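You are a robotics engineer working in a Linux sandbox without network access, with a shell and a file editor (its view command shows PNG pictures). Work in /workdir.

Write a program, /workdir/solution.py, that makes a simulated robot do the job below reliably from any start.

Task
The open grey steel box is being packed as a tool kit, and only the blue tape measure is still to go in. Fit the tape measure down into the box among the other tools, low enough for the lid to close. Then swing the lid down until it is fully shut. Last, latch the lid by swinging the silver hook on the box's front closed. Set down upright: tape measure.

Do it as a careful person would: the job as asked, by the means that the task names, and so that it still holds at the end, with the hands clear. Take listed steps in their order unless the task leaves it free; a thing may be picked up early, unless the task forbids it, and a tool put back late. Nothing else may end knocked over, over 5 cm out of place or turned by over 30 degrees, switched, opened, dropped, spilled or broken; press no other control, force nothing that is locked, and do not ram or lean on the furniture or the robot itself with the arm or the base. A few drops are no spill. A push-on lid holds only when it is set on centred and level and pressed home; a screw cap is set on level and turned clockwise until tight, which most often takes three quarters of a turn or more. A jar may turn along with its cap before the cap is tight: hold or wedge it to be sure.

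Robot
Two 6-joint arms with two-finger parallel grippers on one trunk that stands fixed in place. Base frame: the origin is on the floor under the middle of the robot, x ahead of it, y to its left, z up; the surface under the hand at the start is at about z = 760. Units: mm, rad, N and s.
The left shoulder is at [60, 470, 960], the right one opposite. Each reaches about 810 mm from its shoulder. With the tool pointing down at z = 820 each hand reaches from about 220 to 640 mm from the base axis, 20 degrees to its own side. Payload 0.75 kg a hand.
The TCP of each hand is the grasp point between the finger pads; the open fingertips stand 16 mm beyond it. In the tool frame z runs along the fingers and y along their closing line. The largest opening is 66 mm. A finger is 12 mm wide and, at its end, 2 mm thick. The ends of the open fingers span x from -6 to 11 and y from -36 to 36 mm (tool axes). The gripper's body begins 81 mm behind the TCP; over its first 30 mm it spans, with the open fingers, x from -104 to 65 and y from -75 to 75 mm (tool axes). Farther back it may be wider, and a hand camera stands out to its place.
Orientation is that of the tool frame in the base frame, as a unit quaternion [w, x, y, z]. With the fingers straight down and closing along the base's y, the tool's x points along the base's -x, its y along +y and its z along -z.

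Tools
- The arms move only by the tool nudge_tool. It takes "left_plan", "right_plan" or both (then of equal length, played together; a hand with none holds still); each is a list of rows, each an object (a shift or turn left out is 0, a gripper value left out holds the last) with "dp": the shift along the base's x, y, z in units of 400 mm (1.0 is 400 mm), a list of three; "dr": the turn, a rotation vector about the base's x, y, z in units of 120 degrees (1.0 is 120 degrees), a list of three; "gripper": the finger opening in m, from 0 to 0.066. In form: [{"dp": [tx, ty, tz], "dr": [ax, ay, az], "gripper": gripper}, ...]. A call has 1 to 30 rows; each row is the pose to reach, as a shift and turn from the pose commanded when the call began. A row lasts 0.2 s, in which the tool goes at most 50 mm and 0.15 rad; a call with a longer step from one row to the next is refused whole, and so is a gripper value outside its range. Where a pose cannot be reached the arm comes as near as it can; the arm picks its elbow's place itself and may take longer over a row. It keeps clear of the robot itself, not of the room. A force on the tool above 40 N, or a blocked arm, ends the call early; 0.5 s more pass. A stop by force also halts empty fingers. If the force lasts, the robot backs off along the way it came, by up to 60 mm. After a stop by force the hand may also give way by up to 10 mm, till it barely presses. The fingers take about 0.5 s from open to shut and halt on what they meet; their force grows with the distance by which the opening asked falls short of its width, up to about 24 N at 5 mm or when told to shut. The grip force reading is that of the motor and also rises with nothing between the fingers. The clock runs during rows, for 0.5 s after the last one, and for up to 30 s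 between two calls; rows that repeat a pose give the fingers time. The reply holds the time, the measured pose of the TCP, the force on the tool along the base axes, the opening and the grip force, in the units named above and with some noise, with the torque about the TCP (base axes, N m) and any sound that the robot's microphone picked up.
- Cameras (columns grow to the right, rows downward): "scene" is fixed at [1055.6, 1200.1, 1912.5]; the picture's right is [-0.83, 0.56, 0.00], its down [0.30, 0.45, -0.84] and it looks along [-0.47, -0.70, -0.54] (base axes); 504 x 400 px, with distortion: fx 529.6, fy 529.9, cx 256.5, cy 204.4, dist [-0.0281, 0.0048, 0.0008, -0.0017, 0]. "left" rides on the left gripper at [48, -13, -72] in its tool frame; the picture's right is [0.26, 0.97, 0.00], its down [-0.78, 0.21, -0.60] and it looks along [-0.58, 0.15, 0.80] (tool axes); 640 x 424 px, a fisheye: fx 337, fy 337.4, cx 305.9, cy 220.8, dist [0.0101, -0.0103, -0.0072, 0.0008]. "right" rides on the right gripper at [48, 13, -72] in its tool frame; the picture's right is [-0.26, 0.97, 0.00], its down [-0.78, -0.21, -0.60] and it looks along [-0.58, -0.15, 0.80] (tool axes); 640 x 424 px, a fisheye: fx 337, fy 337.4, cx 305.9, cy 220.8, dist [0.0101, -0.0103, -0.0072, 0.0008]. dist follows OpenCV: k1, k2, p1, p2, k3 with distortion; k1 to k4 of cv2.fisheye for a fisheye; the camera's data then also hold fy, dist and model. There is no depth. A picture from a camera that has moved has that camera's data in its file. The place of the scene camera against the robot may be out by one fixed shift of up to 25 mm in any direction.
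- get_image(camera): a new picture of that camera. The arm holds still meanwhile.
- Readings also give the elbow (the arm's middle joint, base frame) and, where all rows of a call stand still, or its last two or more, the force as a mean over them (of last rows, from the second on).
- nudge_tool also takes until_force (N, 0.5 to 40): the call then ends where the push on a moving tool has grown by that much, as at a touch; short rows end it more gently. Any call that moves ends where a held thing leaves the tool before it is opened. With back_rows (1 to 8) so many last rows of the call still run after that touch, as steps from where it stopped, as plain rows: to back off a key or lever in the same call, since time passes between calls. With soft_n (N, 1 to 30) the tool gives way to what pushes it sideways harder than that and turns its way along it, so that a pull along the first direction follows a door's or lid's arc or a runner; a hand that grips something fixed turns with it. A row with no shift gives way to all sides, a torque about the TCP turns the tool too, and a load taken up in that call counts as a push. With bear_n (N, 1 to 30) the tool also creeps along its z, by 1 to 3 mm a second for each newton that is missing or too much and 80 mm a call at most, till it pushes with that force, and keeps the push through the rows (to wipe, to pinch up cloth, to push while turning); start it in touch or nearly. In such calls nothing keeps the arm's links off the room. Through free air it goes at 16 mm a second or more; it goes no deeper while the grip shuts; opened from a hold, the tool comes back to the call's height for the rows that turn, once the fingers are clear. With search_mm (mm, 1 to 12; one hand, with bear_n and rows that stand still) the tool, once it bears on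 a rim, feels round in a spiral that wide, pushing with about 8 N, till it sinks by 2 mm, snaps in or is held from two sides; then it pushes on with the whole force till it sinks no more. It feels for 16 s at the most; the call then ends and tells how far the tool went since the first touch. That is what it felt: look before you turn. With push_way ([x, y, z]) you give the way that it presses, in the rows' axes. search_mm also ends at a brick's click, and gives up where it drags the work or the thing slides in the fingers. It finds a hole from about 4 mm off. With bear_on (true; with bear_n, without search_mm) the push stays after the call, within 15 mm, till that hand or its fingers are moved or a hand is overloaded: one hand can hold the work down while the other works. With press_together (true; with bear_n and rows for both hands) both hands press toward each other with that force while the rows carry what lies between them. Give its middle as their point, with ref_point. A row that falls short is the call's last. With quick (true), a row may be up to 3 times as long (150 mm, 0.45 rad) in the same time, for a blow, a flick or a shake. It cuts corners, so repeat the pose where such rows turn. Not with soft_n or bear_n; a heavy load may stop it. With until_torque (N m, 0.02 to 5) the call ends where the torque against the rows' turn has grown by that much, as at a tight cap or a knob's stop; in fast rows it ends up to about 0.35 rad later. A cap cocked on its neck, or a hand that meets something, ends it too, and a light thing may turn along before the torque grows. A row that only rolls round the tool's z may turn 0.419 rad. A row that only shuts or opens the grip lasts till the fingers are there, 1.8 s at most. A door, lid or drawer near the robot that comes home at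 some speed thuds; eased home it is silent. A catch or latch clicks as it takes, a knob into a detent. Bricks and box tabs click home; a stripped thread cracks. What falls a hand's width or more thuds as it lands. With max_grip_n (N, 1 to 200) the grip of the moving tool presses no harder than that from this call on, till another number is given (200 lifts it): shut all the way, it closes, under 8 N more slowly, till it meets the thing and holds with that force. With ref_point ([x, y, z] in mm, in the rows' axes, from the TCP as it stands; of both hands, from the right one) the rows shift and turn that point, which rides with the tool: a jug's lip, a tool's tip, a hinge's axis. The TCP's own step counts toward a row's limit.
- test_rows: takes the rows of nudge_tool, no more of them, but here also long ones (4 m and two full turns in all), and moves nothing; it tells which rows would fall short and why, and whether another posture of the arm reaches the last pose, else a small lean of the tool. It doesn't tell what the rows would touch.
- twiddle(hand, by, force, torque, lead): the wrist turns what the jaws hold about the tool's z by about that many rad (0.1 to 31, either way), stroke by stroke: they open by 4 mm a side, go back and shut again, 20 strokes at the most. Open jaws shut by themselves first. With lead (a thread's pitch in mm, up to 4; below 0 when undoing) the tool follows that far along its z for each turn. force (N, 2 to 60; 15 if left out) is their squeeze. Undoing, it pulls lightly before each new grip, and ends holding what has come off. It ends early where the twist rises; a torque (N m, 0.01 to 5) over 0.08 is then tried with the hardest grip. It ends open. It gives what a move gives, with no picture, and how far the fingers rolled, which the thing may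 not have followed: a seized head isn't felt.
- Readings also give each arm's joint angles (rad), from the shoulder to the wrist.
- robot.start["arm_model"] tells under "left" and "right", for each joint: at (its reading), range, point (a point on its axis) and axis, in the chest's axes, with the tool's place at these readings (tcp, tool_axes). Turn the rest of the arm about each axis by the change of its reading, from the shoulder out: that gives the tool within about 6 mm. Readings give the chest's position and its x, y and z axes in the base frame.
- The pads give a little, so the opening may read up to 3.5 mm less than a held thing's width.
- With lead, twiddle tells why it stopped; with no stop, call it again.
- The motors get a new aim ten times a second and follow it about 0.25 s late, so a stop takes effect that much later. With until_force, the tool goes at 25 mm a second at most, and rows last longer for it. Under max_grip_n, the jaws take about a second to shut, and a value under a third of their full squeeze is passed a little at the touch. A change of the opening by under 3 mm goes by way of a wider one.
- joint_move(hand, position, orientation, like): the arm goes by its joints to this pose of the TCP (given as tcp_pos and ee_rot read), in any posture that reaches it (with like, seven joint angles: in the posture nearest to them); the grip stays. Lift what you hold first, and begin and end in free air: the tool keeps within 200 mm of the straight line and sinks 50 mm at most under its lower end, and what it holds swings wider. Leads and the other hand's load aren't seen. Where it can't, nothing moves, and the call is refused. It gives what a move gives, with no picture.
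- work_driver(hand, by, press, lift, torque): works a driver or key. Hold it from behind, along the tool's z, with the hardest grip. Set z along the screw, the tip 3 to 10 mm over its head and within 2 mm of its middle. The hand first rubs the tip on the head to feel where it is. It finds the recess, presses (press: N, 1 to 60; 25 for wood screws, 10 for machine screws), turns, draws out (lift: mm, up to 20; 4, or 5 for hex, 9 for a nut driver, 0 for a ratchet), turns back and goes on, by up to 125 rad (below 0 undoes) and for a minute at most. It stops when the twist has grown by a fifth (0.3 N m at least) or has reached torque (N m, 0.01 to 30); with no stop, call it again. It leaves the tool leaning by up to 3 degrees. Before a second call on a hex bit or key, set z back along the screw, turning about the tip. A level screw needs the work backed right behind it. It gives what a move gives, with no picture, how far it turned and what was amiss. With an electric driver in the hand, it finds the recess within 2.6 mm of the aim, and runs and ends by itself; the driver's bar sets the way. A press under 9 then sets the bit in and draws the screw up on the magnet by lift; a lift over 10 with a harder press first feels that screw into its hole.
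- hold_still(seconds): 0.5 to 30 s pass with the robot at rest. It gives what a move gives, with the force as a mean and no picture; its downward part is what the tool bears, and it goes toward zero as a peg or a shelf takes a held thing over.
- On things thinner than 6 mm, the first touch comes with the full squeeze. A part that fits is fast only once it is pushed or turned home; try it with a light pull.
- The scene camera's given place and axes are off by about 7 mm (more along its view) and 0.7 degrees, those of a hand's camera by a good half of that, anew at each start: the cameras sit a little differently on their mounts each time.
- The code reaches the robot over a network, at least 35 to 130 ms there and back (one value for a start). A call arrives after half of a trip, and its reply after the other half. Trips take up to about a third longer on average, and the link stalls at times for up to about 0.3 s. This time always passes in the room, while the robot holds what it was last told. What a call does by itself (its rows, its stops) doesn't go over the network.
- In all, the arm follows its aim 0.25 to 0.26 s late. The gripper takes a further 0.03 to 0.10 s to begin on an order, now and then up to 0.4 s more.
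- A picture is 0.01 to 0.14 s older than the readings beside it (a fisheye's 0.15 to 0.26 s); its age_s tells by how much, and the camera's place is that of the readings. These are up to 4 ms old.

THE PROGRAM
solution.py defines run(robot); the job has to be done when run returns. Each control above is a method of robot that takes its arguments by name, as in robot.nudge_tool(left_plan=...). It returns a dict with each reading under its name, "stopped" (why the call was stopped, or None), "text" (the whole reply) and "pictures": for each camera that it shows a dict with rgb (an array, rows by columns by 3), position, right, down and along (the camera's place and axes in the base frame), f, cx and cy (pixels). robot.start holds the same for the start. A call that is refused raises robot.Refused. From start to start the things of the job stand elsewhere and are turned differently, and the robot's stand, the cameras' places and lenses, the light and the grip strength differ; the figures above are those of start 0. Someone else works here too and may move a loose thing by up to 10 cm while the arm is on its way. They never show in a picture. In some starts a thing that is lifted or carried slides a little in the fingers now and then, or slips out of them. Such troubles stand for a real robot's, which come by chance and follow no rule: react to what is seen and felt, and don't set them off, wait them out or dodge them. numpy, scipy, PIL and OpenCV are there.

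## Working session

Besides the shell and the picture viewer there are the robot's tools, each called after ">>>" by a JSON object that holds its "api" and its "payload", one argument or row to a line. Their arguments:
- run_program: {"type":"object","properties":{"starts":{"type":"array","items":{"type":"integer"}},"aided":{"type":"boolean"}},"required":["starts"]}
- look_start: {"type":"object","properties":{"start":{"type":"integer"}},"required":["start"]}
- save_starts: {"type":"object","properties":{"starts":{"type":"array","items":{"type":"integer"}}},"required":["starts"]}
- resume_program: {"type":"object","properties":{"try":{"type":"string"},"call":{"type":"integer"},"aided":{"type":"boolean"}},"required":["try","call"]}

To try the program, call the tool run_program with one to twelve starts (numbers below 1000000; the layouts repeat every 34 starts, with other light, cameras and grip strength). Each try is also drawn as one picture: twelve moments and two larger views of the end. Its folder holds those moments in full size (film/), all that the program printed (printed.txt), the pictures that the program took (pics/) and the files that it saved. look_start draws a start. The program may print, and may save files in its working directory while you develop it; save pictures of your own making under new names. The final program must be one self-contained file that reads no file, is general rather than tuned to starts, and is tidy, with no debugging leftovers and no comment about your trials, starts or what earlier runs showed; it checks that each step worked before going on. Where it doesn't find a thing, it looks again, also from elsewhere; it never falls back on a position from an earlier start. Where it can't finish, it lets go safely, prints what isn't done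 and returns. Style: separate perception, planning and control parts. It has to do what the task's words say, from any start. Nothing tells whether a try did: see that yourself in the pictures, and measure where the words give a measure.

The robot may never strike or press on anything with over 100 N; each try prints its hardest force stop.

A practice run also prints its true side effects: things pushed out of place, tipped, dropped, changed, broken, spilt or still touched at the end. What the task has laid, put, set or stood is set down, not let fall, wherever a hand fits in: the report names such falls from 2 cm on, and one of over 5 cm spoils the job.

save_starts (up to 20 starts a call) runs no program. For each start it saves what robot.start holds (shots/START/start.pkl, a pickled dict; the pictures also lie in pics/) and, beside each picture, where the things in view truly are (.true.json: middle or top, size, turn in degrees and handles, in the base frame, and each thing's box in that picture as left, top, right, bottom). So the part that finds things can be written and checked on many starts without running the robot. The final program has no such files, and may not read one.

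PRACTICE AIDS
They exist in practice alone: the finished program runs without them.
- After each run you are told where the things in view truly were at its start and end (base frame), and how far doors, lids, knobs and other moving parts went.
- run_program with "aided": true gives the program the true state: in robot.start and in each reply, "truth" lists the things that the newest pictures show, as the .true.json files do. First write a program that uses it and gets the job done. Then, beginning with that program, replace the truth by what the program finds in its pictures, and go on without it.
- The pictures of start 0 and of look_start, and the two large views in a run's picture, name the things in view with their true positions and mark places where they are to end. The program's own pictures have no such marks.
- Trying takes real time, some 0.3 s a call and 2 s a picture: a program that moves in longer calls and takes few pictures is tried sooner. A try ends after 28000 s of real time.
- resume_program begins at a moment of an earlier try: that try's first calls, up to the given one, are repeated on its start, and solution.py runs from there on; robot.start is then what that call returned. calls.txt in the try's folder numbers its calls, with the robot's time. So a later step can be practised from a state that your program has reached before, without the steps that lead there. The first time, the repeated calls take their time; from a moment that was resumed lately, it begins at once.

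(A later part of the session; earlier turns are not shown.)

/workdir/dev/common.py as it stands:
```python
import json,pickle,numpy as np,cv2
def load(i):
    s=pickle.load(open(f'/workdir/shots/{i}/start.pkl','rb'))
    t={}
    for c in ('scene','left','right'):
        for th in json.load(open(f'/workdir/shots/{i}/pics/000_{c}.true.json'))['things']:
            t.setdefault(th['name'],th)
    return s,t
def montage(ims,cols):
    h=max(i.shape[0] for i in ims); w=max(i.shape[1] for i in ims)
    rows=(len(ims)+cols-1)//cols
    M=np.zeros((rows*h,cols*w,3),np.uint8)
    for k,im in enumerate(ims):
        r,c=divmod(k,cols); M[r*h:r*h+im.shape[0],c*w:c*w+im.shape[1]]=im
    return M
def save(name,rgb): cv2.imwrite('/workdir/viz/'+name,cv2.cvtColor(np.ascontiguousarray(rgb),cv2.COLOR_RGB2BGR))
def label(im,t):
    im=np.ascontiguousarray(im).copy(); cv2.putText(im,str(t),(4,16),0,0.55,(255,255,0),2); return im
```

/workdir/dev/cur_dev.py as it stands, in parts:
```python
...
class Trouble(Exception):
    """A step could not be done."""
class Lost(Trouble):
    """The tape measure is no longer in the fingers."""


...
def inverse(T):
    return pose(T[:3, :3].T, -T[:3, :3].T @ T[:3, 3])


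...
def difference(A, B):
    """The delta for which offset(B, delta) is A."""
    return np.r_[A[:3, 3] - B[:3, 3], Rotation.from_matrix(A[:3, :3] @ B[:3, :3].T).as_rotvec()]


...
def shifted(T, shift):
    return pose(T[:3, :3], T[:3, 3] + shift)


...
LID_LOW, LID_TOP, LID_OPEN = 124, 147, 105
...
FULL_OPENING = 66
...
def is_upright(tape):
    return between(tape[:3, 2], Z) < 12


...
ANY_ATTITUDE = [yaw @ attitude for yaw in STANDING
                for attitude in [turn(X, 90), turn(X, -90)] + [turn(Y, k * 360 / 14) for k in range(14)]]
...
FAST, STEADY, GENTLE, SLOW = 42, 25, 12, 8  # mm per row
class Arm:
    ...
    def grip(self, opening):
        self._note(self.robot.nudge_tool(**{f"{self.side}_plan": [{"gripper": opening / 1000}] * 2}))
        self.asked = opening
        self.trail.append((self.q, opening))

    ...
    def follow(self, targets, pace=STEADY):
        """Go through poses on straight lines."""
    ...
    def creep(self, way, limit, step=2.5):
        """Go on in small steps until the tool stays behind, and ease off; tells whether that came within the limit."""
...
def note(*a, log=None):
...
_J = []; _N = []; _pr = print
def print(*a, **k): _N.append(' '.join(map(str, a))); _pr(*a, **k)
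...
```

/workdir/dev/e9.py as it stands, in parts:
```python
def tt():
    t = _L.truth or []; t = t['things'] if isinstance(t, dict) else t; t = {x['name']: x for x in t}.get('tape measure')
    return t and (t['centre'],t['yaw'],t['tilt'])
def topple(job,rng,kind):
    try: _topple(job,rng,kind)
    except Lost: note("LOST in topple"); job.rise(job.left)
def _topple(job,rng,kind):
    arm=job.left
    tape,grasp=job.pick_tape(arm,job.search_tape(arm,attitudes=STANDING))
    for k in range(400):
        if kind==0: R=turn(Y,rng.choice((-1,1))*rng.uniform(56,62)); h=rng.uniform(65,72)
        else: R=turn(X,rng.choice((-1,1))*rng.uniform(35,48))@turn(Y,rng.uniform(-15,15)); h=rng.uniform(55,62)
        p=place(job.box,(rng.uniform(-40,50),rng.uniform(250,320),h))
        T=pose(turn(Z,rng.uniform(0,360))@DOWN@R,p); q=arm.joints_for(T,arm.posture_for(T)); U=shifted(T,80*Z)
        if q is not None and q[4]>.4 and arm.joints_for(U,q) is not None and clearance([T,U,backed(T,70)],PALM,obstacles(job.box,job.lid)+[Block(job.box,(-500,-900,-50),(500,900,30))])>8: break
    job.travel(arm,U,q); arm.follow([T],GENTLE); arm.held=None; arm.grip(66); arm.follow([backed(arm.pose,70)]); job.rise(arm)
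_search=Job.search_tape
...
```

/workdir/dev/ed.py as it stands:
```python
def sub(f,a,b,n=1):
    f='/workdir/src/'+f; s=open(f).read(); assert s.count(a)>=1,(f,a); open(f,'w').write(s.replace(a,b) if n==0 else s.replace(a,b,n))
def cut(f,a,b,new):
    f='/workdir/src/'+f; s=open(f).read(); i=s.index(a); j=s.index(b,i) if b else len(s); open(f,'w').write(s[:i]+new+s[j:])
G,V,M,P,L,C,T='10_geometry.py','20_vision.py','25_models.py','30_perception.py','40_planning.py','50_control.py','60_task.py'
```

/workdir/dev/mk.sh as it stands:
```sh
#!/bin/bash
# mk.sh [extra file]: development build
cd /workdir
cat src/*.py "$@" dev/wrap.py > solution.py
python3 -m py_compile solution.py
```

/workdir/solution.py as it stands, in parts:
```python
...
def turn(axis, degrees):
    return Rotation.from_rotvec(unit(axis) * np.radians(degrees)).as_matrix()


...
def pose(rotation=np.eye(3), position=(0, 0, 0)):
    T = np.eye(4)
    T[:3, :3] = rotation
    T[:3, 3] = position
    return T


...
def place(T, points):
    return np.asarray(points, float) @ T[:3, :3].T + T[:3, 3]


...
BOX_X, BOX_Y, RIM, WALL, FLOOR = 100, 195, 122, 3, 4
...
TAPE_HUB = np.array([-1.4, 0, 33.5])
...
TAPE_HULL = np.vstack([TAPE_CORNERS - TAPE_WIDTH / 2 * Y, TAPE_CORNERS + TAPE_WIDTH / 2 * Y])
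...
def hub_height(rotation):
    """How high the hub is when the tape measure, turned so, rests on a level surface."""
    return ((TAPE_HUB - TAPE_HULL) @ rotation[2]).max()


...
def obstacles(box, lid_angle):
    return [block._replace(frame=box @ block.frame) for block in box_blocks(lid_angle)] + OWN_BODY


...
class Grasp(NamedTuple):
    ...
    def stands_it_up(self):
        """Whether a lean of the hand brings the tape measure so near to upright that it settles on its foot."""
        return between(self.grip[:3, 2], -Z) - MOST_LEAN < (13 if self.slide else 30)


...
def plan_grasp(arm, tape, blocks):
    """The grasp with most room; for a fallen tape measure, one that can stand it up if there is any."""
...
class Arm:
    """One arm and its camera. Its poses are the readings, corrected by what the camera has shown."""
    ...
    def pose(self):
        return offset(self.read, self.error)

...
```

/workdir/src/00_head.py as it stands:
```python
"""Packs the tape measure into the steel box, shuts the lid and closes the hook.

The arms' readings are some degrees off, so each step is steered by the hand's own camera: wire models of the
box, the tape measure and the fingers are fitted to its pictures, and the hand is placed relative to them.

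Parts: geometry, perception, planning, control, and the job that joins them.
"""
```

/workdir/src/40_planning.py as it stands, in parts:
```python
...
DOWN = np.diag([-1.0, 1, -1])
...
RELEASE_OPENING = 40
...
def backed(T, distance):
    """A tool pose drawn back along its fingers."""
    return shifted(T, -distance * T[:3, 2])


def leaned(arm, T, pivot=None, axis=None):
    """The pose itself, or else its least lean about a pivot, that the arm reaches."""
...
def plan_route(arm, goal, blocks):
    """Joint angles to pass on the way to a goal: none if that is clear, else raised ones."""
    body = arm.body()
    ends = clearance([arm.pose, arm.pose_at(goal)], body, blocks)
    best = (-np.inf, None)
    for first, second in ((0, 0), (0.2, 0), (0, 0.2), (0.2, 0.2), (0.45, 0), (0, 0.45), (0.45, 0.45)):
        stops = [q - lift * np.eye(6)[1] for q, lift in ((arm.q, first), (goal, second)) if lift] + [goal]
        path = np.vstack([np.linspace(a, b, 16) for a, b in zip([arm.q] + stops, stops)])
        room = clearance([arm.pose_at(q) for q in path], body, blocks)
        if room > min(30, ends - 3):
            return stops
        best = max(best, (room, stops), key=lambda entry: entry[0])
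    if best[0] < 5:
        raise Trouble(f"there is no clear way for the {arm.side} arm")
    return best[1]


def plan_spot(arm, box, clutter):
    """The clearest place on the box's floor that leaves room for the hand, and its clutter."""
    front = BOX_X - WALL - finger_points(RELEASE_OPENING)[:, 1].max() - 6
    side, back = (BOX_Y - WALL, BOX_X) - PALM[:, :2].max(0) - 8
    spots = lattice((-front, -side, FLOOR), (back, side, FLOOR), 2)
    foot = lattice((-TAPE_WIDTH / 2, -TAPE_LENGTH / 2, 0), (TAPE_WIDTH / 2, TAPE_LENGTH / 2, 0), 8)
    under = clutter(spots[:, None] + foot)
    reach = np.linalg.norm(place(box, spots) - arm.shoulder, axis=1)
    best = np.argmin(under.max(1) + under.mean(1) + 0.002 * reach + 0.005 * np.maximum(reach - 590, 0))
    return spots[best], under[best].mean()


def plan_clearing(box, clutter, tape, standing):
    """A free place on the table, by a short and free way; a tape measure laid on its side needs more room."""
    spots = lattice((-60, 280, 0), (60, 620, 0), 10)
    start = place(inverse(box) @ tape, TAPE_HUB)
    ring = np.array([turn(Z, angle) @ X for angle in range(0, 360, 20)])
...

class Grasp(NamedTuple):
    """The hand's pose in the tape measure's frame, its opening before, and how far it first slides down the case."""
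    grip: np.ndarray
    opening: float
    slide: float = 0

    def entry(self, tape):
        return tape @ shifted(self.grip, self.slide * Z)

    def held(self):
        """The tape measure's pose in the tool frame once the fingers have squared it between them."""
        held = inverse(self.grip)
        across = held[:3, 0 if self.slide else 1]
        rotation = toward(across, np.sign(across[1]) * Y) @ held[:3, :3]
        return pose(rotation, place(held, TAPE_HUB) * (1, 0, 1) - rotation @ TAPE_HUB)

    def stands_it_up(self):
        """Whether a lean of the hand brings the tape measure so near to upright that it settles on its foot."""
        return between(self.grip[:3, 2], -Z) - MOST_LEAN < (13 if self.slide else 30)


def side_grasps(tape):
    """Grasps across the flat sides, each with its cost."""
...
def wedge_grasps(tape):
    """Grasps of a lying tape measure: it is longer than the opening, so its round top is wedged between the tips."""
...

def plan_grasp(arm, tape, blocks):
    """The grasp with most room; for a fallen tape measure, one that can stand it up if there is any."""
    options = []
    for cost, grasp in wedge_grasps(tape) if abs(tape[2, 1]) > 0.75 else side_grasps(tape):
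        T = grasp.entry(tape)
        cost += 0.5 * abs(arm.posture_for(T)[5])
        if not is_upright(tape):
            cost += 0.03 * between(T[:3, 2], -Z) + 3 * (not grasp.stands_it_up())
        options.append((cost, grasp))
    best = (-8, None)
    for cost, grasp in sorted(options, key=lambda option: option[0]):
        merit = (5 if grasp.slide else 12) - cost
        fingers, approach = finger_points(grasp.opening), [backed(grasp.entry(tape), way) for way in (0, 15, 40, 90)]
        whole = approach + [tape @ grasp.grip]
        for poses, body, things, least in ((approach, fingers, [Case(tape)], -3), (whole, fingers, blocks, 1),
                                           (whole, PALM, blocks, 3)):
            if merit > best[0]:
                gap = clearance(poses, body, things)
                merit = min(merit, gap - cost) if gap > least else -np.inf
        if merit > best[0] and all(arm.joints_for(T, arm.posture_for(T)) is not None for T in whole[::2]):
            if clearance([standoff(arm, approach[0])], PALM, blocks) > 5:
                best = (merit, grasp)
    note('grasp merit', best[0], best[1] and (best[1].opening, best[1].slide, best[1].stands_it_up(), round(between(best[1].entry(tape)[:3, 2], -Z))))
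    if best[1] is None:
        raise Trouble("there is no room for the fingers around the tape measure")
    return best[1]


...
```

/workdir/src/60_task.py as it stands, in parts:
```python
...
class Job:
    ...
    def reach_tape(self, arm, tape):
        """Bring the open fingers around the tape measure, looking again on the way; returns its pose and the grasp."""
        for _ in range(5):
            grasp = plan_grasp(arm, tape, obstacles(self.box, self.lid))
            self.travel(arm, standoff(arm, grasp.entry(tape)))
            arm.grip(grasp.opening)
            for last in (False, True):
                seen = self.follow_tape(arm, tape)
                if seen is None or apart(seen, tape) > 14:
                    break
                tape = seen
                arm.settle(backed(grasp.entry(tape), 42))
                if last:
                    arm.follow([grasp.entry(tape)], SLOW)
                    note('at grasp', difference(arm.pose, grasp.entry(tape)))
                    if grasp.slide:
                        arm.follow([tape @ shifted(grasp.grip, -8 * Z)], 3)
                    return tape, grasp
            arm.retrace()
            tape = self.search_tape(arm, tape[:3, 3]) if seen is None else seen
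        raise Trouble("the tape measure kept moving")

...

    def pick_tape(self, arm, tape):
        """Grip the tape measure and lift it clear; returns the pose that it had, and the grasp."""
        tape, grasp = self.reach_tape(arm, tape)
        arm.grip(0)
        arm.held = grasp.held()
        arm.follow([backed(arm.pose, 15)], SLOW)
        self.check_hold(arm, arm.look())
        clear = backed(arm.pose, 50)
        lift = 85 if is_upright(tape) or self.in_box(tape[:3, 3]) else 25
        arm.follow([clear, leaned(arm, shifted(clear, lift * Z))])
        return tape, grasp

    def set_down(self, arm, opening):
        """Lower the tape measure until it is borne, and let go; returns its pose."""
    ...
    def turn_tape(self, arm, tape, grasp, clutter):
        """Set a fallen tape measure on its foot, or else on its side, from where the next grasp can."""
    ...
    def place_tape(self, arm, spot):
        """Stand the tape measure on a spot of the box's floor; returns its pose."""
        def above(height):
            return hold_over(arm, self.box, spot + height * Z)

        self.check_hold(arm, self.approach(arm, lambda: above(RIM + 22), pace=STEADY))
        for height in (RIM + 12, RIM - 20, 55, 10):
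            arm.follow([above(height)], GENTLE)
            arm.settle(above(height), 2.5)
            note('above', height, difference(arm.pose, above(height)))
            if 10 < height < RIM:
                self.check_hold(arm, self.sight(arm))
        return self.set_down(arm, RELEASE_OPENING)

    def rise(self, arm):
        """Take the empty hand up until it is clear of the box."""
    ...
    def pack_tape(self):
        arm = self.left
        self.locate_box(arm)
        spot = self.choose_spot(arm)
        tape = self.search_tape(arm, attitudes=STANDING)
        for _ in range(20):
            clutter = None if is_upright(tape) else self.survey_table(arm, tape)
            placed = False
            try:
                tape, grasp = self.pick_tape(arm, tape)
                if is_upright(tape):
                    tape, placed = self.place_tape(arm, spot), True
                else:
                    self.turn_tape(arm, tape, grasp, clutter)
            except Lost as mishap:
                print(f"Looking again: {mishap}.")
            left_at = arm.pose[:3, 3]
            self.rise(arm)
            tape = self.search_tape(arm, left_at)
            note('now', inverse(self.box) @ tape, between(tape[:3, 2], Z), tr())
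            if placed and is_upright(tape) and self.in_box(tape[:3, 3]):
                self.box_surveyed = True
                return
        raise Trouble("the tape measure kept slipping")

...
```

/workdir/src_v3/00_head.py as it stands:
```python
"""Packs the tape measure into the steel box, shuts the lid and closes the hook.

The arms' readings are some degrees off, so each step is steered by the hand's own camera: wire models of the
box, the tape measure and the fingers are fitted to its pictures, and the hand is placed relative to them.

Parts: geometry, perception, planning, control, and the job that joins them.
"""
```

```bash
cd /workdir; bash dev/final.sh; cat > dev/t44.py <<'E'
import sys,glob,pickle,time; sys.path.insert(0,'/workdir'); sys.path.insert(0,'/workdir/dev')
from solution import *
from common import load
np.set_printoptions(suppress=True,linewidth=200,precision=1)
kind=sys.argv[1]; rng=np.random.default_rng(1); res=[]; t0=time.time()
s0,_=load(0)
class R: start=s0
arm=Arm(R,'left')
for n in range(int(sys.argv[2])):
    s,t=load(n%34); b=t.get('safe box') or t['steel battery box']; c=b.get('top',b.get('centre'))
    box=pose(turn(Z,b['yaw']+90),(c[0],c[1],760))
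    while True:
        A={'up':np.eye(3),'lie':turn(X,rng.choice((-90,90))),'edge':turn(Y,rng.choice((-155,155,103,-103,90,-90)))}[kind]; Rm=turn(Z,rng.uniform(0,360))@A
        hub=np.array([rng.uniform(-130,130),215+abs(rng.normal(0,90)),hub_height(Rm)])
        T=pose(Rm,hub-Rm@TAPE_HUB); gap=place(T,TAPE_HULL)[:,1].min()-BOX_Y
        if gap>0 and place(box@T,TAPE_HULL)[:,0].min()>195: break
    try: g=plan_grasp(arm,box@T,obstacles(box,105)); ok=1+g.stands_it_up()
    except Trouble: ok=0
    res.append((gap,ok))
    if not ok: print('no',n%34,'gap %.0f'%gap,hub[:2],'base',place(box,hub)[:2],'top',Rm[:,2],'r %.0f'%np.linalg.norm((place(box,hub)-arm.shoulder)[:2]))
res=np.array(res)
for a,b in ((0,10),(10,20),(20,40),(40,80),(80,999)):
    m=(res[:,0]>=a)&(res[:,0]<b); print(a,b,m.sum(),np.bincount(res[m,1].astype(int),minlength=3))
print(time.time()-t0)
E
python3 - <<'E'
import sys; sys.path.insert(0,'/workdir/dev')
from common import load
s,t=load(0); print(t.get('safe box'),t.get('steel battery box'))
E
(timeout 500 python3 dev/t44.py up 100 > /tmp/u.txt 2>&1 &  timeout 500 python3 dev/t44.py lie 200 > /tmp/l.txt 2>&1; wait); cat /tmp/u.txt /tmp/l.txt
```

```text
1504 lines
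once: []
[]
{'name': 'safe box', 'top': [420.0, 0.0, 764.0], 'size': [374.0, 184.0], 'yaw': -90.0} None
no 10 gap 5 [  2.8 218.2] base [380.  248.3] top [0. 0. 1.] r 389
no 30 gap 6 [-74.7 219.8] base [247.8  74.8] top [0. 0. 1.] r 437
no 23 gap 5 [ 74.6 240.3] base [461.6 291.3] top [0. 0. 1.] r 440
0 10 12 [3 0 9]
10 20 13 [ 0  0 13]
20 40 15 [ 0  0 15]
40 80 27 [ 0  0 27]
80 999 33 [ 0  0 33]
50.97932267189026
no 2 gap 38 [ 65.9 264.2] base [535.9 264.2] top [ 0.2 -1.   0. ] r 519
no 3 gap 39 [-51.2 268.9] base [318.8 268.9] top [-1.  -0.2  0. ] r 328
no 5 gap 17 [ 10.7 253. ] base [380.7 153. ] top [-1.   0.2  0. ] r 451
no 8 gap 3 [-10.6 230.1] base [345.4 254.9] top [ 0.2 -1.   0. ] r 357
no 13 gap 8 [-74.  236.2] base [278.7 166. ] top [-1.  -0.2  0. ] r 374
no 15 gap 12 [ 23.3 237.8] base [440.  172.1] top [-0.5 -0.9  0. ] r 483
no 17 gap 46 [ 84.6 272.6] base [454.6 272.6] top [ 0.4 -0.9  0. ] r 441
no 25 gap 19 [-48.6 246.3] base [259.4 116.3] top [-0.9 -0.4  0. ] r 406
no 26 gap 5 [-53.3 235.6] base [311.4 125. ] top [-1.  -0.2  0. ] r 427
no 33 gap 40 [122.6 266.7] base [492.6 166.7] top [-0. -1.  0.] r 528
no 4 gap 18 [ 26.5 248.6] base [446.5 198.6] top [ 1.  -0.1  0. ] r 472
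no 18 gap 2 [-87.4 232.9] base [320.5 222.4] top [ 0.9 -0.4  0. ] r 359
no 22 gap 15 [-29.7 241.2] base [340.3 141.2] top [ 0.3 -0.9  0. ] r 432
no 31 gap 40 [-57.8 270.2] base [312.2 170.2] top [-1.  -0.2  0. ] r 392
no 7 gap 5 [ -6.1 231.6] base [413.9 181.6] top [ 0.6 -0.8  0. ] r 457
no 9 gap 12 [-59.  238.2] base [248.5 178.7] top [-0.2 -1.   0. ] r 347
no 12 gap 39 [123.3 265.6] base [493.3 265.6] top [-0.8 -0.6  0. ] r 479
no 14 gap 8 [ 95.7 244.4] base [473.4 103.5] top [-1.   0.1  0. ] r 553
no 16 gap 20 [-58.2 246.5] base [311.8 246.5] top [ 0.8 -0.5  0. ] r 337
no 18 gap 3 [-102.9  230.9] base [305. 220.] top [ 0.9 -0.3  0. ] r 350
no 20 gap 19 [-86.7 247.2] base [283.3 247.2] top [ 1.  -0.2  0. ] r 315
no 24 gap 2 [ 79.4 238.9] base [485.9  89. ] top [-1.   0.2  0. ] r 571
no 26 gap 15 [-61.1 240.7] base [303.1 129.5] top [-0.5 -0.9  0. ] r 418
no 29 gap 13 [ 75.9 239.5] base [445.9 139.5] top [ 0.8 -0.7  0. ] r 508
no 32 gap 8 [ 10.  238.4] base [380.  238.4] top [ 0.9 -0.3  0. ] r 395
no 0 gap 37 [ -0.3 266.2] base [419.7 266.2] top [ 0.6 -0.8  0. ] r 413
no 3 gap 43 [ 84.9 269.7] base [454.9 269.7] top [ 0.3 -1.   0. ] r 443
no 9 gap 11 [ 86.8 236.8] base [393.6 192.6] top [ 0.5 -0.8  0. ] r 434
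no 11 gap 4 [ 96.4 230.7] base [466.4 180.7] top [-0.4 -0.9  0. ] r 499
no 13 gap 13 [-36.5 250.9] base [315.4 182.6] top [1.  0.2 0. ] r 384
no 18 gap 22 [-108.5  248.7] base [299.2 237.8] top [-0.8 -0.6  0. ] r 333
no 22 gap 14 [ 25.9 242.4] base [395.9 142.4] top [ 1.  -0.2  0. ] r 469
no 28 gap 23 [-87.8 251.3] base [254.4 326. ] top [-0.4 -0.9  0. ] r 242
no 8 gap 36 [-28.4 266.5] base [326.9 291. ] top [-0.8 -0.7  0. ] r 321
no 9 gap 23 [ 85.  249.9] base [390.4 205.5] top [ 0.9 -0.4  0. ] r 423
no 10 gap 44 [-101.3  270.6] base [271.  289.6] top [-0.8 -0.5  0. ] r 278
no 12 gap 9 [-79.7 239.2] base [290.3 239.2] top [-0.9 -0.4  0. ] r 326
no 13 gap 1 [ 96.7 231.1] base [449.5 169.9] top [ 1.  -0.2  0. ] r 492
no 17 gap 36 [101.9 265.4] base [471.9 265.4] top [-1.  -0.1  0. ] r 460
no 21 gap 19 [121.2 248.2] base [491.2 198.2] top [-1.  -0.1  0. ] r 510
no 22 gap 13 [ 57.  239.2] base [427.  139.2] top [-0.5 -0.9  0. ] r 494
no 30 gap 17 [-55.2 243.4] base [264.7 100.3] top [ 0.9 -0.4  0. ] r 422
no 31 gap 3 [-64.4 230. ] base [305.6 130. ] top [ 0.1 -1.   0. ] r 419
no 32 gap 32 [ 94.1 262.7] base [464.1 262.7] top [-0.8 -0.6  0. ] r 454
no 33 gap 13 [-77.9 239.6] base [292.1 139.6] top [ 0.8 -0.6  0. ] r 404
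no 7 gap 11 [ 66.1 237.3] base [486.1 187.3] top [-0.6 -0.8  0. ] r 511
no 26 gap 10 [ -8.7 236.7] base [355.7 130.1] top [-0.2 -1.   0. ] r 450
no 28 gap 15 [-25.2 247.3] base [316.5 316.6] top [-1.   0.1  0. ] r 299
no 29 gap 21 [ 33.4 250.7] base [403.4 150.7] top [ 0.7 -0.7  0. ] r 469
0 10 19 [13  1  5]
10 20 28 [20  2  6]
20 40 29 [13  7  9]
40 80 59 [ 3 32 24]
80 999 65 [ 0 30 35]
16.62935733795166
```

```bash
cd /workdir; python3 - <<'E'
import sys; sys.path.insert(0,'/workdir/dev')
from ed import *
cut(L,'class Grasp(NamedTuple):','    def held(self):','''class Grasp(NamedTuple):
    """The hand's pose in the tape measure's frame, and its opening before.

    A wedging hand first slides down the case by `slide`; one that only presses on it first waits `hover` above it."""
    grip: np.ndarray
    opening: float
    slide: float = 0
    hover: float = 0

    def entry(self, tape):
        return backed(tape @ shifted(self.grip, self.slide * Z), self.hover)

''')
cut(L,'def plan_grasp','''        T = grasp.entry(tape)''','''def presses(tape):
    """Ways to set the shut fingertips on top of a tape measure that cannot be gripped where it is."""
    top = place(tape, TAPE_HUB) + hub_height(-tape[:3, :3]) * Z
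    for yaw, pitch, roll in product(range(0, 360, 30), (0, -15, 15), (0, -15, 15)):
        rotation = turn(Z, yaw) @ DOWN @ turn(Y, pitch) @ turn(X, roll)
        yield 0, Grasp(inverse(tape) @ pose(rotation, top - rotation @ (2.5, 0, 16)), FULL_OPENING, hover=15)


def best_grasp(arm, tape, blocks, grasps):
    """The grasp with most room, or None; for a fallen tape measure, one that can stand it up if there is any."""
    options = []
    for cost, grasp in grasps:
''')
sub(L,'''    if best[1] is None:
        raise Trouble("there is no room for the fingers around the tape measure")
    return best[1]
''','''    return best[1]


def plan_grasp(arm, box, tape):
    """How to grip the tape measure; failing that, how to press on it if it is beside the box."""
    blocks = obstacles(box, LID_OPEN)
    grasp = best_grasp(arm, tape, blocks, wedge_grasps(tape) if abs(tape[2, 1]) > 0.75 else side_grasps(tape))
    if grasp is None and place(inverse(box) @ tape, TAPE_HUB)[1] > BOX_Y:
        grasp = best_grasp(arm, tape, blocks, presses(tape))
    if grasp is None:
        raise Trouble("there is no room for the fingers around the tape measure")
    return grasp


def plan_drag(box, tape):
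    """The shift that takes the tape measure off the box's wall and toward the middle of the free table."""
    hub = place(inverse(box) @ tape, TAPE_HUB)
    return box[:3, :2] @ (np.clip(hub[:2], (-40, BOX_Y + 95), (40, np.inf)) - hub[:2])
''')
sub(T,'plan_grasp(arm, tape, obstacles(self.box, self.lid))','plan_grasp(arm, self.box, tape)')
sub(T,'''                    if grasp.slide:
                        arm.follow([tape @ shifted(grasp.grip, -8 * Z)], 3)
''','')
sub(T,'''"""Bring the open fingers around the tape measure, looking again on the way; returns its pose and the grasp."""''','''"""Bring the open fingers to the tape measure, looking again on the way; returns its pose and the grasp."""''')
cut(T,'    def pick_tape','        arm.grip(0)','''    def drag_tape(self, arm, tape):
        """Draw the tape measure into the open with the shut fingertips pressed on it."""
        arm.grip(0)
        if not arm.creep(arm.pose[:3, 2], 25):
            raise Lost("the fingertips did not meet the tape measure")
        pressed = shifted(arm.pose, -5 * Z)
        arm.follow([pressed, shifted(pressed, plan_drag(self.box, tape))], SLOW)
        note('drag', plan_drag(self.box, tape), difference(arm.pose, pressed), _L.log[-1]['rep']['left_contact_force'])

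    def pick_tape(self, arm, tape, grasp):
        """Grip the tape measure and lift it clear."""
        if grasp.slide:
            arm.follow([tape @ shifted(grasp.grip, -8 * Z)], 3)
''')
sub(T,'''        arm.follow([clear, leaned(arm, shifted(clear, lift * Z))])
        return tape, grasp
''','''        arm.follow([clear, leaned(arm, shifted(clear, lift * Z))])
''')
cut(T,'''                tape, grasp = self.pick_tape(arm, tape)''','''            except Lost as''','''                tape, grasp = self.reach_tape(arm, tape)
                if grasp.hover:
                    self.drag_tape(arm, tape)
                elif is_upright(tape):
                    self.pick_tape(arm, tape, grasp)
                    self.place_tape(arm, spot)
                    placed = True
                elif clutter is not None:
                    self.pick_tape(arm, tape, grasp)
                    self.turn_tape(arm, tape, grasp, clutter)
''')
sub(T,'''"""Stand the tape measure on a spot of the box's floor; returns its pose."""''','''"""Stand the tape measure on a spot of the box's floor."""''')
sub(T,'        return self.set_down(arm, RELEASE_OPENING)','        self.set_down(arm, RELEASE_OPENING)')
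sub(T,'raise Trouble("the tape measure kept slipping")','raise Trouble("the tape measure could not be carried into the box")')
sub('00_head.py','"""The tape measure is no longer in the fingers."""','"""The tape measure is not where the fingers should have it."""')
E
sed -i 's/tape,grasp=job.pick_tape(arm,job.search_tape(arm,attitudes=STANDING))/tape,grasp=job.reach_tape(arm,job.search_tape(arm,attitudes=STANDING)); job.pick_tape(arm,tape,grasp)/' dev/e9.py
cat > dev/e13.py <<'E'

def to_wall(job, rng):
    arm=job.left; tape=_search(job,arm,None,ANY_ATTITUDE); note('truth',tt())
    global plan_grasp, plan_drag
    pg,pd=plan_grasp,plan_drag
    plan_grasp=lambda arm,box,tape: best_grasp(arm,tape,obstacles(box,105),presses(tape))
    plan_drag=lambda box,tape: box[:3,1]*(BOX_Y+rng.uniform(0,12)-place(inverse(box)@tape,TAPE_HULL)[:,1].min())
    try:
        tape,grasp=job.reach_tape(arm,tape); job.drag_tape(arm,tape); job.rise(arm)
    finally: plan_grasp,plan_drag=pg,pd
def _search3(self,arm,near=None,attitudes=ANY_ATTITUDE):
    if not getattr(self,'toppled',0):
        self.toppled=1; rng=np.random.default_rng(int(_L.start['pictures']['scene']['rgb'].sum()))
        topple(self,rng,1); to_wall(self,rng); note('TOPPLED'); attitudes=ANY_ATTITUDE
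    T=_search(self,arm,near,attitudes); note('truth',tt()); return T
Job.search_tape=_search3
E
bash dev/final.sh; sed -i 's/plan_grasp(arm,box@T,obstacles(box,105)); ok=1+g.stands_it_up()/plan_grasp(arm,box,box@T); ok=3 if g.hover else 1+g.stands_it_up()/; s/minlength=3/minlength=4/' dev/t44.py; (timeout 500 python3 dev/t44.py edge 100 > /tmp/u.txt 2>&1 &  timeout 500 python3 dev/t44.py lie 200 > /tmp/l.txt 2>&1; wait); cat /tmp/u.txt /tmp/l.txt; bash dev/mk.sh dev/e9.py dev/e13.py; cat dev/rec.sh
```

```text
1541 lines
once: []
[]
0 10 15 [ 0 12  2  1]
10 20 7 [0 4 3 0]
20 40 16 [0 9 7 0]
40 80 29 [ 0 16 13  0]
80 999 33 [ 0 17 16  0]
258.6286828517914
0 10 19 [ 0  1  5 13]
10 20 28 [ 0  2  6 20]
20 40 29 [ 0  7  9 13]
40 80 59 [ 0 32 24  3]
80 999 65 [ 0 30 35  0]
23.720354795455933
#!/bin/bash
for d in /workdir/runs/$1*; do echo == $d; sed -n '/TOPPLED/,$p' $d/notes.txt | grep -E "truth|clearing|held|down \[|\] time|Looking|FAIL|Stopped|packed|grasp merit" | sed 's/stopped in row/row/; s/(left hand).*//; s/the tape measure //' | cut -c1-70 | tr '\n' '|'; echo; doneTraceback (most recent call last):
  File "<stdin>", line 88, in <module>
  File "/workdir/dev/ed.py", line 2, in sub
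    f='/workdir/src/'+f; s=open(f).read(); assert s.count(a)>=1,(f,a); open(f,'w').write(s.replace(a,b) if n==0 else s.replace(a,b,n))
                                                  ^^^^^^^^^^^^^
AssertionError: ('/workdir/src/00_head.py', '"""The tape measure is no longer in the fingers."""')
```

```bash
cd /workdir; sed -i 's/"""The tape measure is no longer in the fingers."""/"""The tape measure is not where the fingers should have it."""/' src/*.py; grep -n "not where the fingers" src/*.py; sed -i 's/truth|clearing/truth|drag|clearing/' dev/rec.sh; bash dev/mk.sh dev/e9.py dev/e13.py
```

```text
src/10_geometry.py:15:    """The tape measure is not where the fingers should have it."""
```

>>> {"api": "run_program", "payload": {
  "starts": [0,2,3,19],
  "aided": true
}}

```text
start 0: the program ran to its end; ended at 137 s after 77 calls; force stops 0; side effects: none; picture: runs/035_start0/film.png
truly, at the start (base frame, mm): tape measure middle [352.0, 261.0, 793.0], turned 120.0 degrees; safe box top [420.0, 0.0, 764.0], turned -90.0 degrees; battery box lid middle [568.0, 1.0, 980.0], turned to 105.0 degrees (shut 0.0, open 105.0); battery box hook middle [311.0, -26.0, 857.0], turned to 70.0 degrees (shut 0.0, open 70.0); sanding block middle [400.0, 410.0, 775.0], turned -90.0 degrees
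truly, at the end (base frame, mm): tape measure middle [381.0, 109.0, 797.0], turned 89.0 degrees; safe box top [420.0, 0.0, 764.0], turned -90.0 degrees; battery box lid middle [568.0, 1.0, 980.0], turned to 105.0 degrees (shut 0.0, open 105.0); battery box hook middle [311.0, -26.0, 857.0], turned to 70.0 degrees (shut 0.0, open 70.0); torch middle [420.0, 90.0, 786.0], turned -90.0 degrees; stubby screwdriver middle [463.0, 55.0, 780.0], turned -90.0 degrees; steel battery box middle [420.0, 0.0, 821.0], turned -90.0 degrees; sanding block middle [400.0, 410.0, 775.0], turned -90.0 degrees; plug adapter middle [631.0, 147.0, 764.0], turned -75.0 degrees; spring clamp middle [442.0, -106.0, 776.0], turned -90.0 degrees; pliers middle [635.0, 17.0, 768.0], turned -8.0 degrees; solder reel middle [605.0, 435.0, 779.0], turned -90.0 degrees
truly, parts that move: battery box lid turns from 0 (shut) to 105 (open) degrees: 105 at the start, 105 to 105 on the way, 105 at the end; battery box hook turns from 0 (shut) to 70 (open) degrees: 70 at the start, 70 to 70 on the way, 70 at the end
packed

start 2: the program ran to its end; ended at 237 s after 126 calls; force stops 0; side effects: none; picture: runs/035_start2/film.png
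truly, at the start (base frame, mm): tape measure middle [533.0, 333.0, 793.0], turned -141.0 degrees; safe box top [470.0, 0.0, 764.0], turned -90.0 degrees; battery box lid middle [618.0, 1.0, 980.0], turned to 105.0 degrees (shut 0.0, open 105.0); battery box hook middle [361.0, -26.0, 857.0], turned to 70.0 degrees (shut 0.0, open 70.0); sanding block middle [450.0, 410.0, 775.0], turned -90.0 degrees
truly, at the end (base frame, mm): tape measure middle [428.0, 95.0, 797.0], turned -91.0 degrees; safe box top [470.0, -1.0, 764.0], turned -90.0 degrees; battery box lid middle [618.0, 1.0, 980.0], turned to 105.0 degrees (shut 0.0, open 105.0); battery box hook middle [362.0, -26.0, 857.0], turned to 70.0 degrees (shut 0.0, open 70.0); torch middle [470.0, 89.0, 786.0], turned -90.0 degrees; steel battery box middle [470.0, -1.0, 821.0], turned -90.0 degrees; stubby screwdriver middle [514.0, 54.0, 780.0], turned -90.0 degrees; spring clamp middle [492.0, -107.0, 776.0], turned -90.0 degrees; sanding block middle [450.0, 410.0, 775.0], turned -90.0 degrees; plug adapter middle [681.0, 147.0, 764.0], turned -75.0 degrees; pliers middle [685.0, 17.0, 768.0], turned -8.0 degrees
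truly, parts that move: battery box lid turns from 0 (shut) to 105 (open) degrees: 105 at the start, 105 to 105 on the way, 105 at the end; battery box hook turns from 0 (shut) to 70 (open) degrees: 70 at the start, 70 to 70 on the way, 70 at the end
packed

start 3: the program ran to its end; ended at 246 s after 125 calls; force stops 0; side effects: none; picture: runs/035_start3/film.png
truly, at the start (base frame, mm): tape measure middle [267.0, 380.0, 793.0], turned -81.0 degrees; safe box top [370.0, 0.0, 764.0], turned -90.0 degrees; battery box lid middle [518.0, 1.0, 980.0], turned to 105.0 degrees (shut 0.0, open 105.0); battery box hook middle [261.0, -26.0, 857.0], turned to 70.0 degrees (shut 0.0, open 70.0); sanding block middle [350.0, 410.0, 775.0], turned -90.0 degrees
truly, at the end (base frame, mm): tape measure middle [328.0, 108.0, 797.0], turned 90.0 degrees; safe box top [370.0, 0.0, 764.0], turned -90.0 degrees; battery box lid middle [518.0, 1.0, 980.0], turned to 105.0 degrees (shut 0.0, open 105.0); battery box hook middle [261.0, -26.0, 857.0], turned to 70.0 degrees (shut 0.0, open 70.0); torch middle [370.0, 90.0, 786.0], turned -90.0 degrees; steel battery box middle [370.0, 0.0, 821.0], turned -90.0 degrees; stubby screwdriver middle [413.0, 55.0, 780.0], turned -90.0 degrees; sanding block middle [350.0, 410.0, 775.0], turned -90.0 degrees; spring clamp middle [392.0, -106.0, 776.0], turned -90.0 degrees; plug adapter middle [581.0, 147.0, 764.0], turned -75.0 degrees; pliers middle [585.0, 17.0, 768.0], turned -8.0 degrees; solder reel middle [555.0, 435.0, 779.0], turned -90.0 degrees
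truly, parts that move: battery box lid turns from 0 (shut) to 105 (open) degrees: 105 at the start, 105 to 105 on the way, 105 at the end; battery box hook turns from 0 (shut) to 70 (open) degrees: 70 at the start, 70 to 70 on the way, 70 at the end; hot air switch slides from 0 (shut) to 10 (open) mm: 0 at the start, 0 to 0 on the way, 0 at the end
packed

start 19: the program ran to its end; ended at 229 s after 126 calls; force stops 0; side effects: none; picture: runs/035_start19/film.png
truly, at the start (base frame, mm): tape measure middle [308.0, 354.0, 793.0], turned 121.0 degrees; safe box top [411.0, -32.0, 764.0], turned -84.0 degrees; battery box lid middle [558.0, -14.0, 980.0], turned to 105.0 degrees (shut 0.0, open 105.0); battery box hook middle [306.0, -70.0, 857.0], turned to 70.0 degrees (shut 0.0, open 70.0); sanding block middle [400.0, 410.0, 775.0], turned -90.0 degrees
truly, at the end (base frame, mm): tape measure middle [363.0, 66.0, 797.0], turned 97.0 degrees; safe box top [412.0, -35.0, 764.0], turned -84.0 degrees; battery box lid middle [559.0, -17.0, 980.0], turned to 105.0 degrees (shut 0.0, open 105.0); battery box hook middle [307.0, -72.0, 857.0], turned to 70.0 degrees (shut 0.0, open 70.0); torch middle [403.0, 55.0, 786.0], turned -84.0 degrees; stubby screwdriver middle [449.0, 25.0, 780.0], turned -84.0 degrees; steel battery box middle [412.0, -35.0, 821.0], turned -84.0 degrees; spring clamp middle [445.0, -139.0, 776.0], turned -84.0 degrees; plug adapter middle [631.0, 147.0, 764.0], turned -75.0 degrees; pliers middle [635.0, 17.0, 768.0], turned -8.0 degrees; sanding block middle [400.0, 410.0, 775.0], turned -90.0 degrees
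truly, parts that move: battery box lid turns from 0 (shut) to 105 (open) degrees: 105 at the start, 105 to 105 on the way, 105 at the end; battery box hook turns from 0 (shut) to 70 (open) degrees: 70 at the start, 70 to 70 on the way, 70 at the end
packed
```

```bash
cd /workdir; for d in runs/035*; do echo == $d; grep -E "truth|drag|TOPP|Looking|grasp merit|\] time" $d/notes.txt | cut -c1-150; done
```

```text
== runs/035_start0
6: truth ([352.0, 261.0, 793.0], 120.0, 1)
6: grasp merit 11.78 (66, 0, True, 0)
  [17] time_s: 34.3 stopped in row 7 (left hand): the held thing left the tool; the commanded pose is now the measured one
20: truth ([347.0, 262.0, 793.0], 112.0, 1)
20: grasp merit 11.96 (66, 0, True, 15)
38: drag [-0.0 -21.9 -0.0] [2.4 -24.3 5.2 -0.1 -0.7 0.1] [-10.5, 8.4, 6.5]
40: TOPPLED
42: truth ([351.0, 236.0, 793.0], 112.0, 1)
42: grasp merit 10.96 (66, 0, True, 0)
77: truth ([381.0, 109.0, 797.0], 89.0, 1)
== runs/035_start19
6: truth ([308.0, 354.0, 793.0], 121.0, 1)
6: grasp merit 11.69 (66, 0, True, 0)
29: truth ([373.0, 274.0, 776.0], 145.0, 90)
29: grasp merit 11.03 (66, 0, True, 15)
53: drag [6.8 -58.3 -0.0] [9.5 -49.0 3.9 -0.1 -0.6 0.2] [-14.7, 19.5, 10.5]
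55: TOPPLED
57: truth ([380.0, 226.0, 776.0], 145.0, 90)
59: grasp merit 7.12 (66, 11, True, 28)
90: truth ([369.0, 300.0, 793.0], 104.0, 1)
90: grasp merit 11.59 (66, 0, True, 0)
126: truth ([363.0, 66.0, 797.0], 97.0, 1)
== runs/035_start2
6: truth ([533.0, 333.0, 793.0], -141.0, 1)
6: grasp merit 11.52 (66, 0, True, 0)
29: truth ([441.0, 268.0, 776.0], 127.0, 90)
29: grasp merit 11.06 (66, 0, True, 15)
52: drag [-0.1 -17.0 -0.0] [2.9 -9.1 4.4 -0.0 -0.5 0.4] [-22.9, 18.4, 11.4]
54: TOPPLED
56: truth ([443.0, 258.0, 776.0], 127.0, 90)
58: grasp merit 7.33 (66, 11, True, 28)
91: truth ([460.0, 302.0, 793.0], -2.0, 1)
91: grasp merit 11.82 (66, 0, True, 0)
126: truth ([428.0, 95.0, 797.0], -91.0, 1)
== runs/035_start3
6: truth ([267.0, 380.0, 793.0], -81.0, 1)
6: grasp merit 11.51 (66, 0, True, 0)
27: truth ([407.0, 306.0, 776.0], -1.0, 90)
27: grasp merit 11.24 (66, 0, True, 15)
50: drag [0.3 -71.5 -0.0] [1.8 -73.1 3.9 -0.5 -1.0 0.1] [-10.1, 8.9, 6.5]
52: TOPPLED
54: truth ([411.0, 231.0, 776.0], -2.0, 90)
56: grasp merit 7.34 (66, 11, True, 28)
90: truth ([403.0, 298.0, 793.0], -171.0, 1)
90: grasp merit 11.68 (66, 0, True, 0)
125: truth ([328.0, 108.0, 797.0], 90.0, 1)
```

```bash
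cd /workdir; cat > dev/e14.py <<'E'

_wg=wedge_grasps
def wedge_grasps(tape):
    if place(inverse(_J[0].box)@tape,TAPE_HUB)[1]>262: yield from _wg(tape)
E
bash dev/mk.sh dev/e9.py dev/e13.py dev/e14.py
```

```text
(no output)
```

>>> {"api": "run_program", "payload": {
  "starts": [5,14,25,28],
  "aided": true
}}

```text
start 5: the program ran to its end; ended at 506 s after 245 calls; force stops 0; side effects: none; picture: runs/036_start5/film.png
truly, at the start (base frame, mm): tape measure middle [269.0, 131.0, 793.0], turned -172.0 degrees; safe box top [370.0, -100.0, 764.0], turned -90.0 degrees; battery box lid middle [518.0, -99.0, 980.0], turned to 105.0 degrees (shut 0.0, open 105.0); battery box hook middle [261.0, -126.0, 857.0], turned to 70.0 degrees (shut 0.0, open 70.0); sanding block middle [350.0, 310.0, 775.0], turned -90.0 degrees; black propeller middle [611.0, -397.0, 874.0], turned -134.0 degrees; motor bell middle [627.0, -413.0, 874.0], turned to 0.0 degrees (shut 0.0, open 360.0)
truly, at the end (base frame, mm): tape measure middle [333.0, 13.0, 797.0], turned -89.0 degrees; safe box top [370.0, -100.0, 764.0], turned -90.0 degrees; battery box lid middle [518.0, -99.0, 980.0], turned to 105.0 degrees (shut 0.0, open 105.0); battery box hook middle [261.0, -126.0, 857.0], turned to 70.0 degrees (shut 0.0, open 70.0); torch middle [370.0, -10.0, 786.0], turned -90.0 degrees; stubby screwdriver middle [413.0, -45.0, 780.0], turned -90.0 degrees; steel battery box middle [370.0, -100.0, 821.0], turned -90.0 degrees; sanding block middle [350.0, 310.0, 775.0], turned -90.0 degrees; spring clamp middle [392.0, -206.0, 776.0], turned -90.0 degrees; plug adapter middle [581.0, 47.0, 764.0], turned -75.0 degrees; black propeller middle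 [611.0, -397.0, 874.0], turned -134.0 degrees; motor bell middle [627.0, -413.0, 874.0], turned to 0.0 degrees (shut 0.0, open 360.0); solder reel middle [555.0, 335.0, 779.0], turned -90.0 degrees
truly, parts that move: battery box lid turns from 0 (shut) to 105 (open) degrees: 105 at the start, 105 to 105 on the way, 105 at the end; battery box hook turns from 0 (shut) to 70 (open) degrees: 70 at the start, 70 to 70 on the way, 70 at the end; motor bell turns from 0 (shut) to 360 (open) degrees: 0 at the start, 0 to 0 on the way, 0 at the end; hot air switch slides from 0 (shut) to 10 (open) mm: 0 at the start, 0 to 0 on the way, 0 at the end
Looking again: the tape measure slipped out of the fingers.
Looking again: the tape measure is not in the fingers.
Looking again: the tape measure slipped out of the fingers.
packed

start 14: the program ran to its end; ended at 276 s after 146 calls; force stops 1, the hardest at 40 N; side effects: tape measure is still touched; picture: runs/036_start14/film.png
truly, at the start (base frame, mm): tape measure middle [330.0, 145.0, 793.0], turned -157.0 degrees; safe box top [395.0, -147.0, 764.0], turned -86.0 degrees; battery box lid middle [542.0, -135.0, 980.0], turned to 105.0 degrees (shut 0.0, open 105.0); battery box hook middle [288.0, -180.0, 857.0], turned to 70.0 degrees (shut 0.0, open 70.0); sanding block middle [400.0, 260.0, 775.0], turned -90.0 degrees
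truly, at the end (base frame, mm): tape measure middle [347.0, -53.0, 798.0], turned 96.0 degrees; safe box top [401.0, -164.0, 764.0], turned -84.0 degrees; battery box lid middle [548.0, -147.0, 980.0], turned to 105.0 degrees (shut 0.0, open 105.0); battery box hook middle [296.0, -200.0, 857.0], turned to 70.0 degrees (shut 0.0, open 70.0); torch middle [392.0, -74.0, 786.0], turned -84.0 degrees; stubby screwdriver middle [438.0, -104.0, 780.0], turned -84.0 degrees; steel battery box middle [401.0, -164.0, 821.0], turned -84.0 degrees; spring clamp middle [434.0, -267.0, 776.0], turned -84.0 degrees; plug adapter middle [631.0, -3.0, 764.0], turned -75.0 degrees; sanding block middle [400.0, 260.0, 775.0], turned -90.0 degrees; solder reel middle [605.0, 285.0, 779.0], turned -90.0 degrees; cross screwdriver middle [770.0, 63.0, 775.0], turned 3.0 degrees
truly, parts that move: battery box lid turns from 0 (shut) to 105 (open) degrees: 105 at the start, 105 to 105 on the way, 105 at the end; battery box hook turns from 0 (shut) to 70 (open) degrees: 70 at the start, 70 to 70 on the way, 70 at the end
FAIL the left arm was stopped: stopped in row 2 (left hand): the force on the tool passed its limit at 40 N (the readings are from after the stop); the commanded pose is now the measured one

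start 25: the program ran to its end; ended at 307 s after 162 calls; force stops 0; side effects: none; picture: runs/036_start25/film.png
truly, at the start (base frame, mm): tape measure middle [410.0, 176.0, 793.0], turned 148.0 degrees; safe box top [308.0, -130.0, 764.0], turned -90.0 degrees; battery box lid middle [456.0, -129.0, 980.0], turned to 105.0 degrees (shut 0.0, open 105.0); battery box hook middle [199.0, -156.0, 857.0], turned to 70.0 degrees (shut 0.0, open 70.0); sanding block middle [350.0, 310.0, 775.0], turned -90.0 degrees; black propeller middle [611.0, -397.0, 874.0], turned -134.0 degrees; motor bell middle [627.0, -413.0, 874.0], turned to 0.0 degrees (shut 0.0, open 360.0); spring clamp middle [330.0, -236.0, 776.0], turned -90.0 degrees
truly, at the end (base frame, mm): tape measure middle [262.0, -19.0, 797.0], turned -89.0 degrees; safe box top [308.0, -130.0, 764.0], turned -90.0 degrees; battery box lid middle [456.0, -129.0, 980.0], turned to 105.0 degrees (shut 0.0, open 105.0); battery box hook middle [199.0, -156.0, 857.0], turned to 70.0 degrees (shut 0.0, open 70.0); torch middle [308.0, -40.0, 786.0], turned -90.0 degrees; stubby screwdriver middle [351.0, -75.0, 780.0], turned -90.0 degrees; steel battery box middle [308.0, -130.0, 821.0], turned -90.0 degrees; spring clamp middle [330.0, -236.0, 776.0], turned -90.0 degrees; sanding block middle [350.0, 310.0, 775.0], turned -90.0 degrees; plug adapter middle [581.0, 47.0, 764.0], turned -75.0 degrees; black propeller middle [611.0, -397.0, 874.0], turned -134.0 degrees; pliers middle [585.0, -83.0, 768.0], turned -8.0 degrees; motor bell middle [627.0, -413.0, 874.0], turned to 0.0 degrees (shut 0.0, open 360.0)
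truly, parts that move: battery box lid turns from 0 (shut) to 105 (open) degrees: 105 at the start, 105 to 105 on the way, 105 at the end; battery box hook turns from 0 (shut) to 70 (open) degrees: 70 at the start, 70 to 70 on the way, 70 at the end; motor bell turns from 0 (shut) to 360 (open) degrees: 0 at the start, 0 to 0 on the way, 0 at the end
packed

start 28: the program ran to its end; ended at 226 s after 117 calls; force stops 0; side effects: none; picture: runs/036_start28/film.png
truly, at the start (base frame, mm): tape measure middle [284.0, 396.0, 793.0], turned 101.0 degrees; safe box top [320.0, 68.0, 764.0], turned -95.0 degrees; battery box lid middle [467.0, 57.0, 980.0], turned to 105.0 degrees (shut 0.0, open 105.0); battery box hook middle [210.0, 52.0, 857.0], turned to 70.0 degrees (shut 0.0, open 70.0); sanding block middle [350.0, 460.0, 775.0], turned -90.0 degrees
truly, at the end (base frame, mm): tape measure middle [288.0, 157.0, 797.0], turned 83.0 degrees; safe box top [319.0, 50.0, 764.0], turned -96.0 degrees; battery box lid middle [466.0, 36.0, 980.0], turned to 105.0 degrees (shut 0.0, open 105.0); battery box hook middle [208.0, 36.0, 857.0], turned to 70.0 degrees (shut 0.0, open 70.0); torch middle [328.0, 140.0, 786.0], turned -96.0 degrees; steel battery box middle [319.0, 50.0, 821.0], turned -96.0 degrees; stubby screwdriver middle [368.0, 100.0, 780.0], turned -96.0 degrees; sanding block middle [350.0, 460.0, 775.0], turned -90.0 degrees; spring clamp middle [330.0, -58.0, 776.0], turned -96.0 degrees; plug adapter middle [581.0, 197.0, 764.0], turned -75.0 degrees; pliers middle [585.0, 67.0, 768.0], turned -8.0 degrees
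truly, parts that move: battery box lid turns from 0 (shut) to 105 (open) degrees: 105 at the start, 105 to 105 on the way, 105 at the end; battery box hook turns from 0 (shut) to 70 (open) degrees: 70 at the start, 70 to 70 on the way, 70 at the end; hot air switch slides from 0 (shut) to 10 (open) mm: 0 at the start, 0 to 0 on the way, 0 at the end
packed
```

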